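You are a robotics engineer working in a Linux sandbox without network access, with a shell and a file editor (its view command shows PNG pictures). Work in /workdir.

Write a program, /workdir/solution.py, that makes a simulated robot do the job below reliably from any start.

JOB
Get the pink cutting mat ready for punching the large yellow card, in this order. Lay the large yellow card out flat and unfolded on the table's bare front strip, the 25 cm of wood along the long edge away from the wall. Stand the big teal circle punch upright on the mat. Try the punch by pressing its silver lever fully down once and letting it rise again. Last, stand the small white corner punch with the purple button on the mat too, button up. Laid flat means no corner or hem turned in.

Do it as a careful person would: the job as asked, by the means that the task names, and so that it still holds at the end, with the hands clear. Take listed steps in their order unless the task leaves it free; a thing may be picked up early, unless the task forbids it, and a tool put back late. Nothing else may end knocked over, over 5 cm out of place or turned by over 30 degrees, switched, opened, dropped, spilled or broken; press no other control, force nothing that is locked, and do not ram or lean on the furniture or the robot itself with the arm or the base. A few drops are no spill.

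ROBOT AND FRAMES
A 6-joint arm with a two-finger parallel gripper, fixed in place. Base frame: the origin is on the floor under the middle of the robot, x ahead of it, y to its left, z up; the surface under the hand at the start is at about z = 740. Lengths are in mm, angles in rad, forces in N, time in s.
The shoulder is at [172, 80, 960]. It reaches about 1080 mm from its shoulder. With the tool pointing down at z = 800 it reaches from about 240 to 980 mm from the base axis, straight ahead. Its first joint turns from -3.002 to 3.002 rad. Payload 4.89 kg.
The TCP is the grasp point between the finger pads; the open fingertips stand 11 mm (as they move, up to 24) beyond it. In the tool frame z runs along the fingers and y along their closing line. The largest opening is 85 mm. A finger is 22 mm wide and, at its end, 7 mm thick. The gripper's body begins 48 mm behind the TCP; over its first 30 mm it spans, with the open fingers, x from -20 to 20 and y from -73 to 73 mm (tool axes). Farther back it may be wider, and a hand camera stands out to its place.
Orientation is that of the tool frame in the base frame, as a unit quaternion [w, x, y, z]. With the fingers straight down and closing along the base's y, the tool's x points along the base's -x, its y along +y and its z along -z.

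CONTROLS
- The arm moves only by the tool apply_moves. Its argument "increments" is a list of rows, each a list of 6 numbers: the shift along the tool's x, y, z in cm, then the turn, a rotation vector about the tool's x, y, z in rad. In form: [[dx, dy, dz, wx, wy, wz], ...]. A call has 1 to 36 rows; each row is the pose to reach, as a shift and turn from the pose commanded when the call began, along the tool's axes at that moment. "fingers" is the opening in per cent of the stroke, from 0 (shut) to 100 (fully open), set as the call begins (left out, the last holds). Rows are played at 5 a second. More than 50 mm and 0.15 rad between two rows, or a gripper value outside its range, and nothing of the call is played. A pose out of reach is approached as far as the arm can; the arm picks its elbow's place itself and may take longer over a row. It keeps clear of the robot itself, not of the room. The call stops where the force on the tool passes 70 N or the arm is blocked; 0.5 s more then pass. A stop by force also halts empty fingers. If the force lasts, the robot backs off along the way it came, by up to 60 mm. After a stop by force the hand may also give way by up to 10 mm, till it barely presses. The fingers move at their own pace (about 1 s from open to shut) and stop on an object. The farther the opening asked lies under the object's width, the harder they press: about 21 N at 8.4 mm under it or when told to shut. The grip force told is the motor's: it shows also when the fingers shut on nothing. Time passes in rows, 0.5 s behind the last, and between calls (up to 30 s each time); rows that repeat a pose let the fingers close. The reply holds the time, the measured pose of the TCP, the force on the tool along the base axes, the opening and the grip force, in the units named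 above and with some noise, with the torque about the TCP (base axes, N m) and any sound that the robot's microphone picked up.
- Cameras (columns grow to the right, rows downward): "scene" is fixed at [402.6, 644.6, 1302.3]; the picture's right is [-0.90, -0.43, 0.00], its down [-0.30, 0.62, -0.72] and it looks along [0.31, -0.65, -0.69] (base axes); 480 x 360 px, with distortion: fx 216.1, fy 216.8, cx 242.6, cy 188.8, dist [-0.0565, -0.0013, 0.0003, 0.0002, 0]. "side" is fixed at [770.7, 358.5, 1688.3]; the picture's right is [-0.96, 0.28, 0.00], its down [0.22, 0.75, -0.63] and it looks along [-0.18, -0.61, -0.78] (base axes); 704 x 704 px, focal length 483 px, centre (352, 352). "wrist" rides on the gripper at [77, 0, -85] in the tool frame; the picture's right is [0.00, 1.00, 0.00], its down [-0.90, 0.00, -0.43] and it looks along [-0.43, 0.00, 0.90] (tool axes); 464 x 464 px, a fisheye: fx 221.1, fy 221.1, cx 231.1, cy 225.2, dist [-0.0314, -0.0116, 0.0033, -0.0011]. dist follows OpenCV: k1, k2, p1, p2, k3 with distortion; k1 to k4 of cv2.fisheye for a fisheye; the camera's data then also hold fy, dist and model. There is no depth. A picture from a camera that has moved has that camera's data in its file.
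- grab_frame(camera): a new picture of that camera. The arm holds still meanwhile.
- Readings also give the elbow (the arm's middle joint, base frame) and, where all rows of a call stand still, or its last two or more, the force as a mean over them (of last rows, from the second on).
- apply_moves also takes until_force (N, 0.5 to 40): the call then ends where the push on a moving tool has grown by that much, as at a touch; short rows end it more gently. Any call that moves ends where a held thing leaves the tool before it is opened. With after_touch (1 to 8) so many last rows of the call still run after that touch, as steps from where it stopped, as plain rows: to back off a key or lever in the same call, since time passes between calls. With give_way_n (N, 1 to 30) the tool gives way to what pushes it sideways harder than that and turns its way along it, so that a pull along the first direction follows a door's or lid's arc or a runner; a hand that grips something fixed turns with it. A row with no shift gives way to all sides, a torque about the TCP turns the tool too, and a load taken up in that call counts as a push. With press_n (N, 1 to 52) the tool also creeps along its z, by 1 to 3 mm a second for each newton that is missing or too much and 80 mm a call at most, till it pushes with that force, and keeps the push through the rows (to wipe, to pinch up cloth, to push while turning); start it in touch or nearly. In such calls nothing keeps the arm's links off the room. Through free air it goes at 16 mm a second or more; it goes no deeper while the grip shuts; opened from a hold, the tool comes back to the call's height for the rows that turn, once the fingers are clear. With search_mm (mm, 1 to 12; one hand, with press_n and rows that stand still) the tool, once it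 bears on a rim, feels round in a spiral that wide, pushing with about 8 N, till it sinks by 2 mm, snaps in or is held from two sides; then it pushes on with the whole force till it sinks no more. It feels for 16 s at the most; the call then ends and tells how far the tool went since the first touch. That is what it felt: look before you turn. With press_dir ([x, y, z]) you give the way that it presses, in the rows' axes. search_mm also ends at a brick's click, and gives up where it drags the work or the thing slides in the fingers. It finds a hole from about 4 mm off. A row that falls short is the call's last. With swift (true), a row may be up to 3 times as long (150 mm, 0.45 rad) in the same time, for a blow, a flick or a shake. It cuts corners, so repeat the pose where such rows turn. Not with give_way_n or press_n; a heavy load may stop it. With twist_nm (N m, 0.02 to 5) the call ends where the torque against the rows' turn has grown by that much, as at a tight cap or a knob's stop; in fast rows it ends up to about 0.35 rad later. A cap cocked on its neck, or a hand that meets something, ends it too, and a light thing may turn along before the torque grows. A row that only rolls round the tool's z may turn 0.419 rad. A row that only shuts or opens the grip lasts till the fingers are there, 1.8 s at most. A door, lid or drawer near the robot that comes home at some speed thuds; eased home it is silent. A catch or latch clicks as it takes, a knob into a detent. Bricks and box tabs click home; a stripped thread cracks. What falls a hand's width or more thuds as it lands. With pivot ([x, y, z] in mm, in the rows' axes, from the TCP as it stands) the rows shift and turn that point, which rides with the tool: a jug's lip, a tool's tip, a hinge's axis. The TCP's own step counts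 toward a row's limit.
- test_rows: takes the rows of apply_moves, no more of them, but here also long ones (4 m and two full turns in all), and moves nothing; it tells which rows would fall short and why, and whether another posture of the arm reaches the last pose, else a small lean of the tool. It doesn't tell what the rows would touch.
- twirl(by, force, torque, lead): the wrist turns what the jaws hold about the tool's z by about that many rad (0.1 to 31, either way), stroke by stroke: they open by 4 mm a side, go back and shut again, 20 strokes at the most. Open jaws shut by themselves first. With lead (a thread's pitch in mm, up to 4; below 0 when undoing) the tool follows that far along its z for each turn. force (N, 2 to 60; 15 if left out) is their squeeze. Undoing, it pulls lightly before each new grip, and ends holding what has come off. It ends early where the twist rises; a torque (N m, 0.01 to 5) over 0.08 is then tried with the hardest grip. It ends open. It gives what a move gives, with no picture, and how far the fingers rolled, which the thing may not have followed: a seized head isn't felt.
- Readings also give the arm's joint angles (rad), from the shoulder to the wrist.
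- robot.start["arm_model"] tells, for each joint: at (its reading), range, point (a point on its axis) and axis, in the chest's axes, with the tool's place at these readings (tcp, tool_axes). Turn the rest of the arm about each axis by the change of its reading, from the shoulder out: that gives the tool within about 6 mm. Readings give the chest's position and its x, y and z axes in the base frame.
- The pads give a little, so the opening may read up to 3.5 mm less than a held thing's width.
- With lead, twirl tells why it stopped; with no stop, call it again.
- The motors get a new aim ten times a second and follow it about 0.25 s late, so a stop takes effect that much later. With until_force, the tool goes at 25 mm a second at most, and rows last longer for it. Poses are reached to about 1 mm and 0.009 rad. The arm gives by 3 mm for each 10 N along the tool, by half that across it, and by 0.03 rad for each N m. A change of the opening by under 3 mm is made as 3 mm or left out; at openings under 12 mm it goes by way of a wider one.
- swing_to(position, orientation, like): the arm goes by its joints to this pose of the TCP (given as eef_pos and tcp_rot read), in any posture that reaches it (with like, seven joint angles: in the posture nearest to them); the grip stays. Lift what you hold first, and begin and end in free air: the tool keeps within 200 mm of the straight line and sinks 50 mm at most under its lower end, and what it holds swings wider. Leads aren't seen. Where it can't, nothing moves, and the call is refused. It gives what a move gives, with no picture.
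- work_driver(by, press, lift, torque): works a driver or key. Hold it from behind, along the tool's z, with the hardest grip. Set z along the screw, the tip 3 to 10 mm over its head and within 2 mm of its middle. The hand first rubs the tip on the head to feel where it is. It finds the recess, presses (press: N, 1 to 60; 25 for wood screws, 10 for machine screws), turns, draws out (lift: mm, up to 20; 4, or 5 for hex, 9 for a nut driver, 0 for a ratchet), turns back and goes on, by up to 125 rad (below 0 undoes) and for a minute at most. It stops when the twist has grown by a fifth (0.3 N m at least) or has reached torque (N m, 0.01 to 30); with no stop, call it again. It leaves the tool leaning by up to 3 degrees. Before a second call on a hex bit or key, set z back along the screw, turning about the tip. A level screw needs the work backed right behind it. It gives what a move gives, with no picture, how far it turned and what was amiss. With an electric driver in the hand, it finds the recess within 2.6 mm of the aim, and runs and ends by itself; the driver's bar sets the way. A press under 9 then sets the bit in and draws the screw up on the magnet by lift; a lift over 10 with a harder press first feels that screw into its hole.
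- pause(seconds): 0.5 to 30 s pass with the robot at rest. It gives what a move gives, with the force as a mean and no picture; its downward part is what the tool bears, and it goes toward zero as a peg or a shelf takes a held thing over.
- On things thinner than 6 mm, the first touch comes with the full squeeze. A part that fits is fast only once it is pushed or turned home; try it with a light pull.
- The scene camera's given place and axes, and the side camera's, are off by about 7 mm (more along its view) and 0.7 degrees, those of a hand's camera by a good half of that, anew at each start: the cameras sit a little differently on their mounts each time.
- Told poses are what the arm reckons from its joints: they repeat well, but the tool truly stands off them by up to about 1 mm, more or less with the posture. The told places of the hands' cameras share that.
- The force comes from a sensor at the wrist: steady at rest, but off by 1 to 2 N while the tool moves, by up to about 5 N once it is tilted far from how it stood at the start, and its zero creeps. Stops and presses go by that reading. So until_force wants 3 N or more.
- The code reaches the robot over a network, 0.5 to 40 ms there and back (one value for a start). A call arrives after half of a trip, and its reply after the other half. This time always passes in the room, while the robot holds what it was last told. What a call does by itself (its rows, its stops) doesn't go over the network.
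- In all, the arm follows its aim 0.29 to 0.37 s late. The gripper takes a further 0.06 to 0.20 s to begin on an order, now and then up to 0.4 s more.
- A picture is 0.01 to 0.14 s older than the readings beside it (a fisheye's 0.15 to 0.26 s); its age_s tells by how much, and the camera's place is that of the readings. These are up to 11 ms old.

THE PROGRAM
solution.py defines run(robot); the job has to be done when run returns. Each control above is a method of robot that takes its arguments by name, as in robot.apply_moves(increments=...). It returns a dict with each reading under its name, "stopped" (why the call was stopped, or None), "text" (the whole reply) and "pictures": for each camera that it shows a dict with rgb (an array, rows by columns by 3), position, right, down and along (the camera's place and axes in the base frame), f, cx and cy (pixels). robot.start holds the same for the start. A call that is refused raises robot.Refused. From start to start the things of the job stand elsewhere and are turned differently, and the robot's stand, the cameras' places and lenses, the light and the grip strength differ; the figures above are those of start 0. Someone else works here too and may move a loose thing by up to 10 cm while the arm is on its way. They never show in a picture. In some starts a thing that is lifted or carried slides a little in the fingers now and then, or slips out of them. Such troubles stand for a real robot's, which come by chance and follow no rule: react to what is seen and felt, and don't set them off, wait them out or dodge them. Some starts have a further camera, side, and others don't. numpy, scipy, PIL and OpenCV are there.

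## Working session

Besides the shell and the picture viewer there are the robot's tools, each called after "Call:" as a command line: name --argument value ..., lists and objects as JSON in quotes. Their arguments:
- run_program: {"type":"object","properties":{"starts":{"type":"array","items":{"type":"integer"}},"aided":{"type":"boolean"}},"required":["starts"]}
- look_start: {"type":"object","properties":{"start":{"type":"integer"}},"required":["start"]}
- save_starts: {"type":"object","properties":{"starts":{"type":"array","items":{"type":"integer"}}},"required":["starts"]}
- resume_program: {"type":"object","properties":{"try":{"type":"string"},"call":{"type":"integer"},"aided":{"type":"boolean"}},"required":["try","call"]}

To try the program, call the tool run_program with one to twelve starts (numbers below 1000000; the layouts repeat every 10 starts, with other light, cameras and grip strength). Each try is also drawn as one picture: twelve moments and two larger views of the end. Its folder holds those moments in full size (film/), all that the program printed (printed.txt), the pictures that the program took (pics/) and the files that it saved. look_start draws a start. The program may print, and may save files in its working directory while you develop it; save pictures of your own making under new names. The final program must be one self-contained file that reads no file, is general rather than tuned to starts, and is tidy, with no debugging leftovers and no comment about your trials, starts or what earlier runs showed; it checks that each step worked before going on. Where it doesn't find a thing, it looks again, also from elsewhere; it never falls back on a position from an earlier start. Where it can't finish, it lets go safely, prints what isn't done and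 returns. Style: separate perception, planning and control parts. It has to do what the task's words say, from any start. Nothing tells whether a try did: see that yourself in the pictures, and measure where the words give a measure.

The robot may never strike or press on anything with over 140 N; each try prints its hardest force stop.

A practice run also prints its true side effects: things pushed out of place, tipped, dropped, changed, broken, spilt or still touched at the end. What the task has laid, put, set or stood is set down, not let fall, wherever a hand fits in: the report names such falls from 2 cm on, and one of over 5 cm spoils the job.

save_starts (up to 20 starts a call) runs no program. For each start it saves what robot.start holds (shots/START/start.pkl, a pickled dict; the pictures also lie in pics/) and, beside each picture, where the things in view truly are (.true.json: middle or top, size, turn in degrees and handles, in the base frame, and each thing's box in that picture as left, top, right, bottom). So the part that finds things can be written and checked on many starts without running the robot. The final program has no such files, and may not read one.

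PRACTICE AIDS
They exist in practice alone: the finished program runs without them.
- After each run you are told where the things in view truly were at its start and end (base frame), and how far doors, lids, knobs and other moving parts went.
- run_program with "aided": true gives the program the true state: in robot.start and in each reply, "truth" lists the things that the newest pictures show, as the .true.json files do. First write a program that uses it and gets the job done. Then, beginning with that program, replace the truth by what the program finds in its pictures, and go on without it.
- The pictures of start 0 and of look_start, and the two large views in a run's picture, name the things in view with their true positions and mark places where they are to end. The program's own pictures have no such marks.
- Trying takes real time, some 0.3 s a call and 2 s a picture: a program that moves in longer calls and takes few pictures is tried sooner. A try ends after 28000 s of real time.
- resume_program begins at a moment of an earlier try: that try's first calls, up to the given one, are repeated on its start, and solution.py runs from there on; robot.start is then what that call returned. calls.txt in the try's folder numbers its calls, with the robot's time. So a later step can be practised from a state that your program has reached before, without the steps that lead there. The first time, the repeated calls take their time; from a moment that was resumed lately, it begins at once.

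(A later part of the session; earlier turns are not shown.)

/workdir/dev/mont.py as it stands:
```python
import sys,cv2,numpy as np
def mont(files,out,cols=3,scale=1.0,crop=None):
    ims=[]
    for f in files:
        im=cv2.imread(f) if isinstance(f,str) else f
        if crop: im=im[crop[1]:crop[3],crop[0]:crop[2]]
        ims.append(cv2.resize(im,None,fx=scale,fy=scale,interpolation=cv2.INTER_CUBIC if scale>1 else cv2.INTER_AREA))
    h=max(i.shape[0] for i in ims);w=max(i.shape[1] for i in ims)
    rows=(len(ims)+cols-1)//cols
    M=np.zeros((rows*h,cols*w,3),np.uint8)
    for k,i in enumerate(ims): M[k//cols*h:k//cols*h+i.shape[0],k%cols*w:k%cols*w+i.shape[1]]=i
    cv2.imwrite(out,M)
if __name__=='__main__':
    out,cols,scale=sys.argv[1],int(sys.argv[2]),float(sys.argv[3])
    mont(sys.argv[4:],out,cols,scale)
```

```bash
cd /workdir && python3 - <<'E'
import cv2,glob,sys
sys.path.insert(0,'dev')
from mont import mont
ims=[]
for run,ks in (('030_start22352',range(35,47)),('030_start29029',(19,22,23,28,31,32,33,37,40,41,42,43))):
    fs=sorted(glob.glob(f'runs/{run}/pics/*wrist.png'))
    for k in ks:
        im=cv2.imread(fs[k]); cv2.putText(im,run[-5:]+' '+fs[k].split('/')[-1][:3],(5,30),0,1.0,(255,255,255),2); ims.append(im)
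mont(ims,'m.png',6,0.5)
E
cmp solution.py dev/solution_030.py && echo same; grep -nE "open\(|pickle|truth|start [0-9]|TODO|debug" solution.py
```

```text
same
```

View /workdir/m.png

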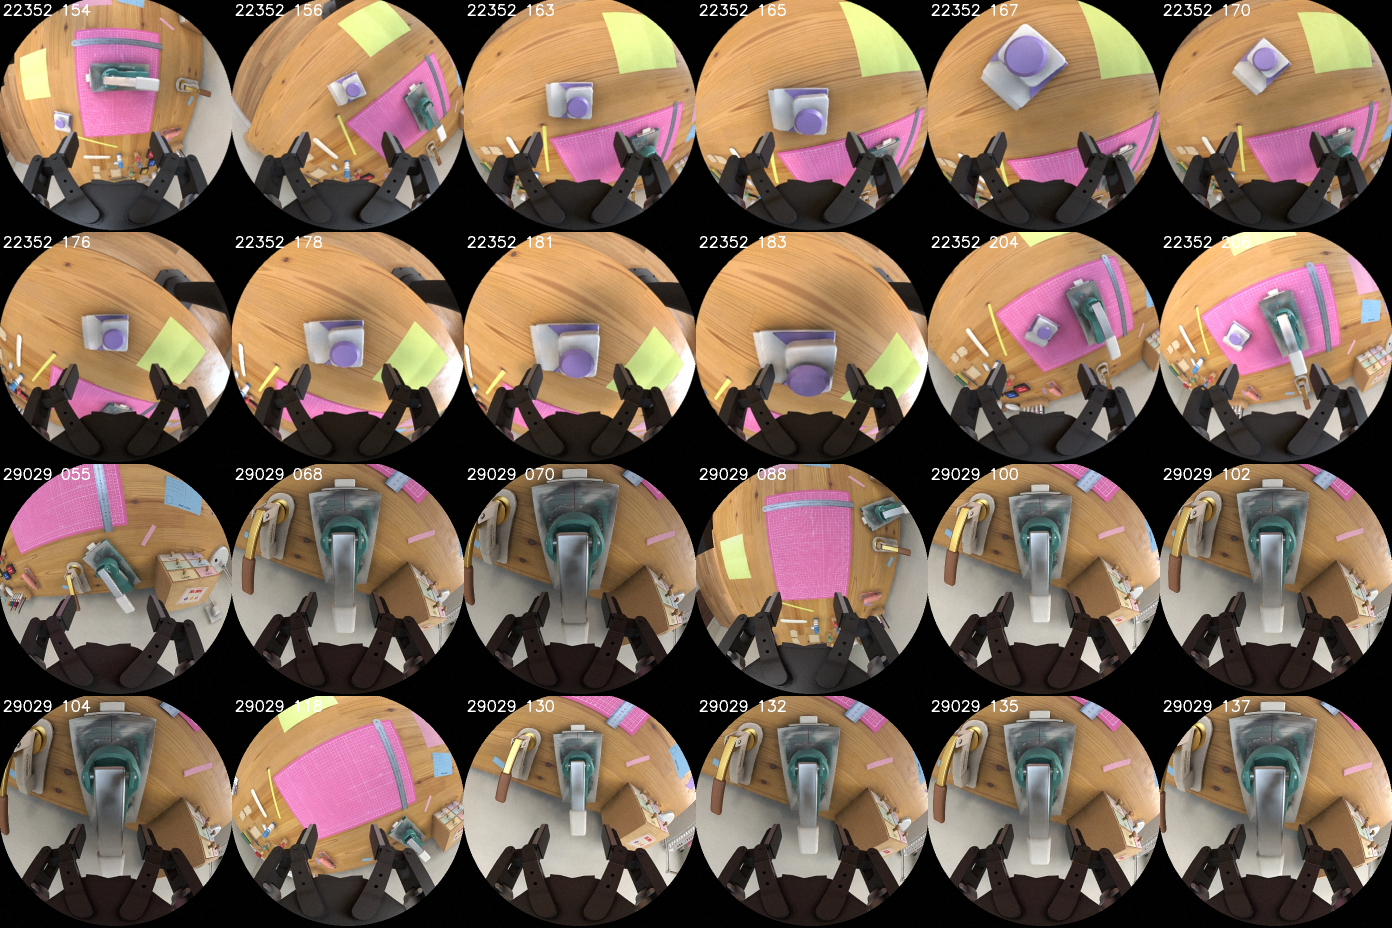

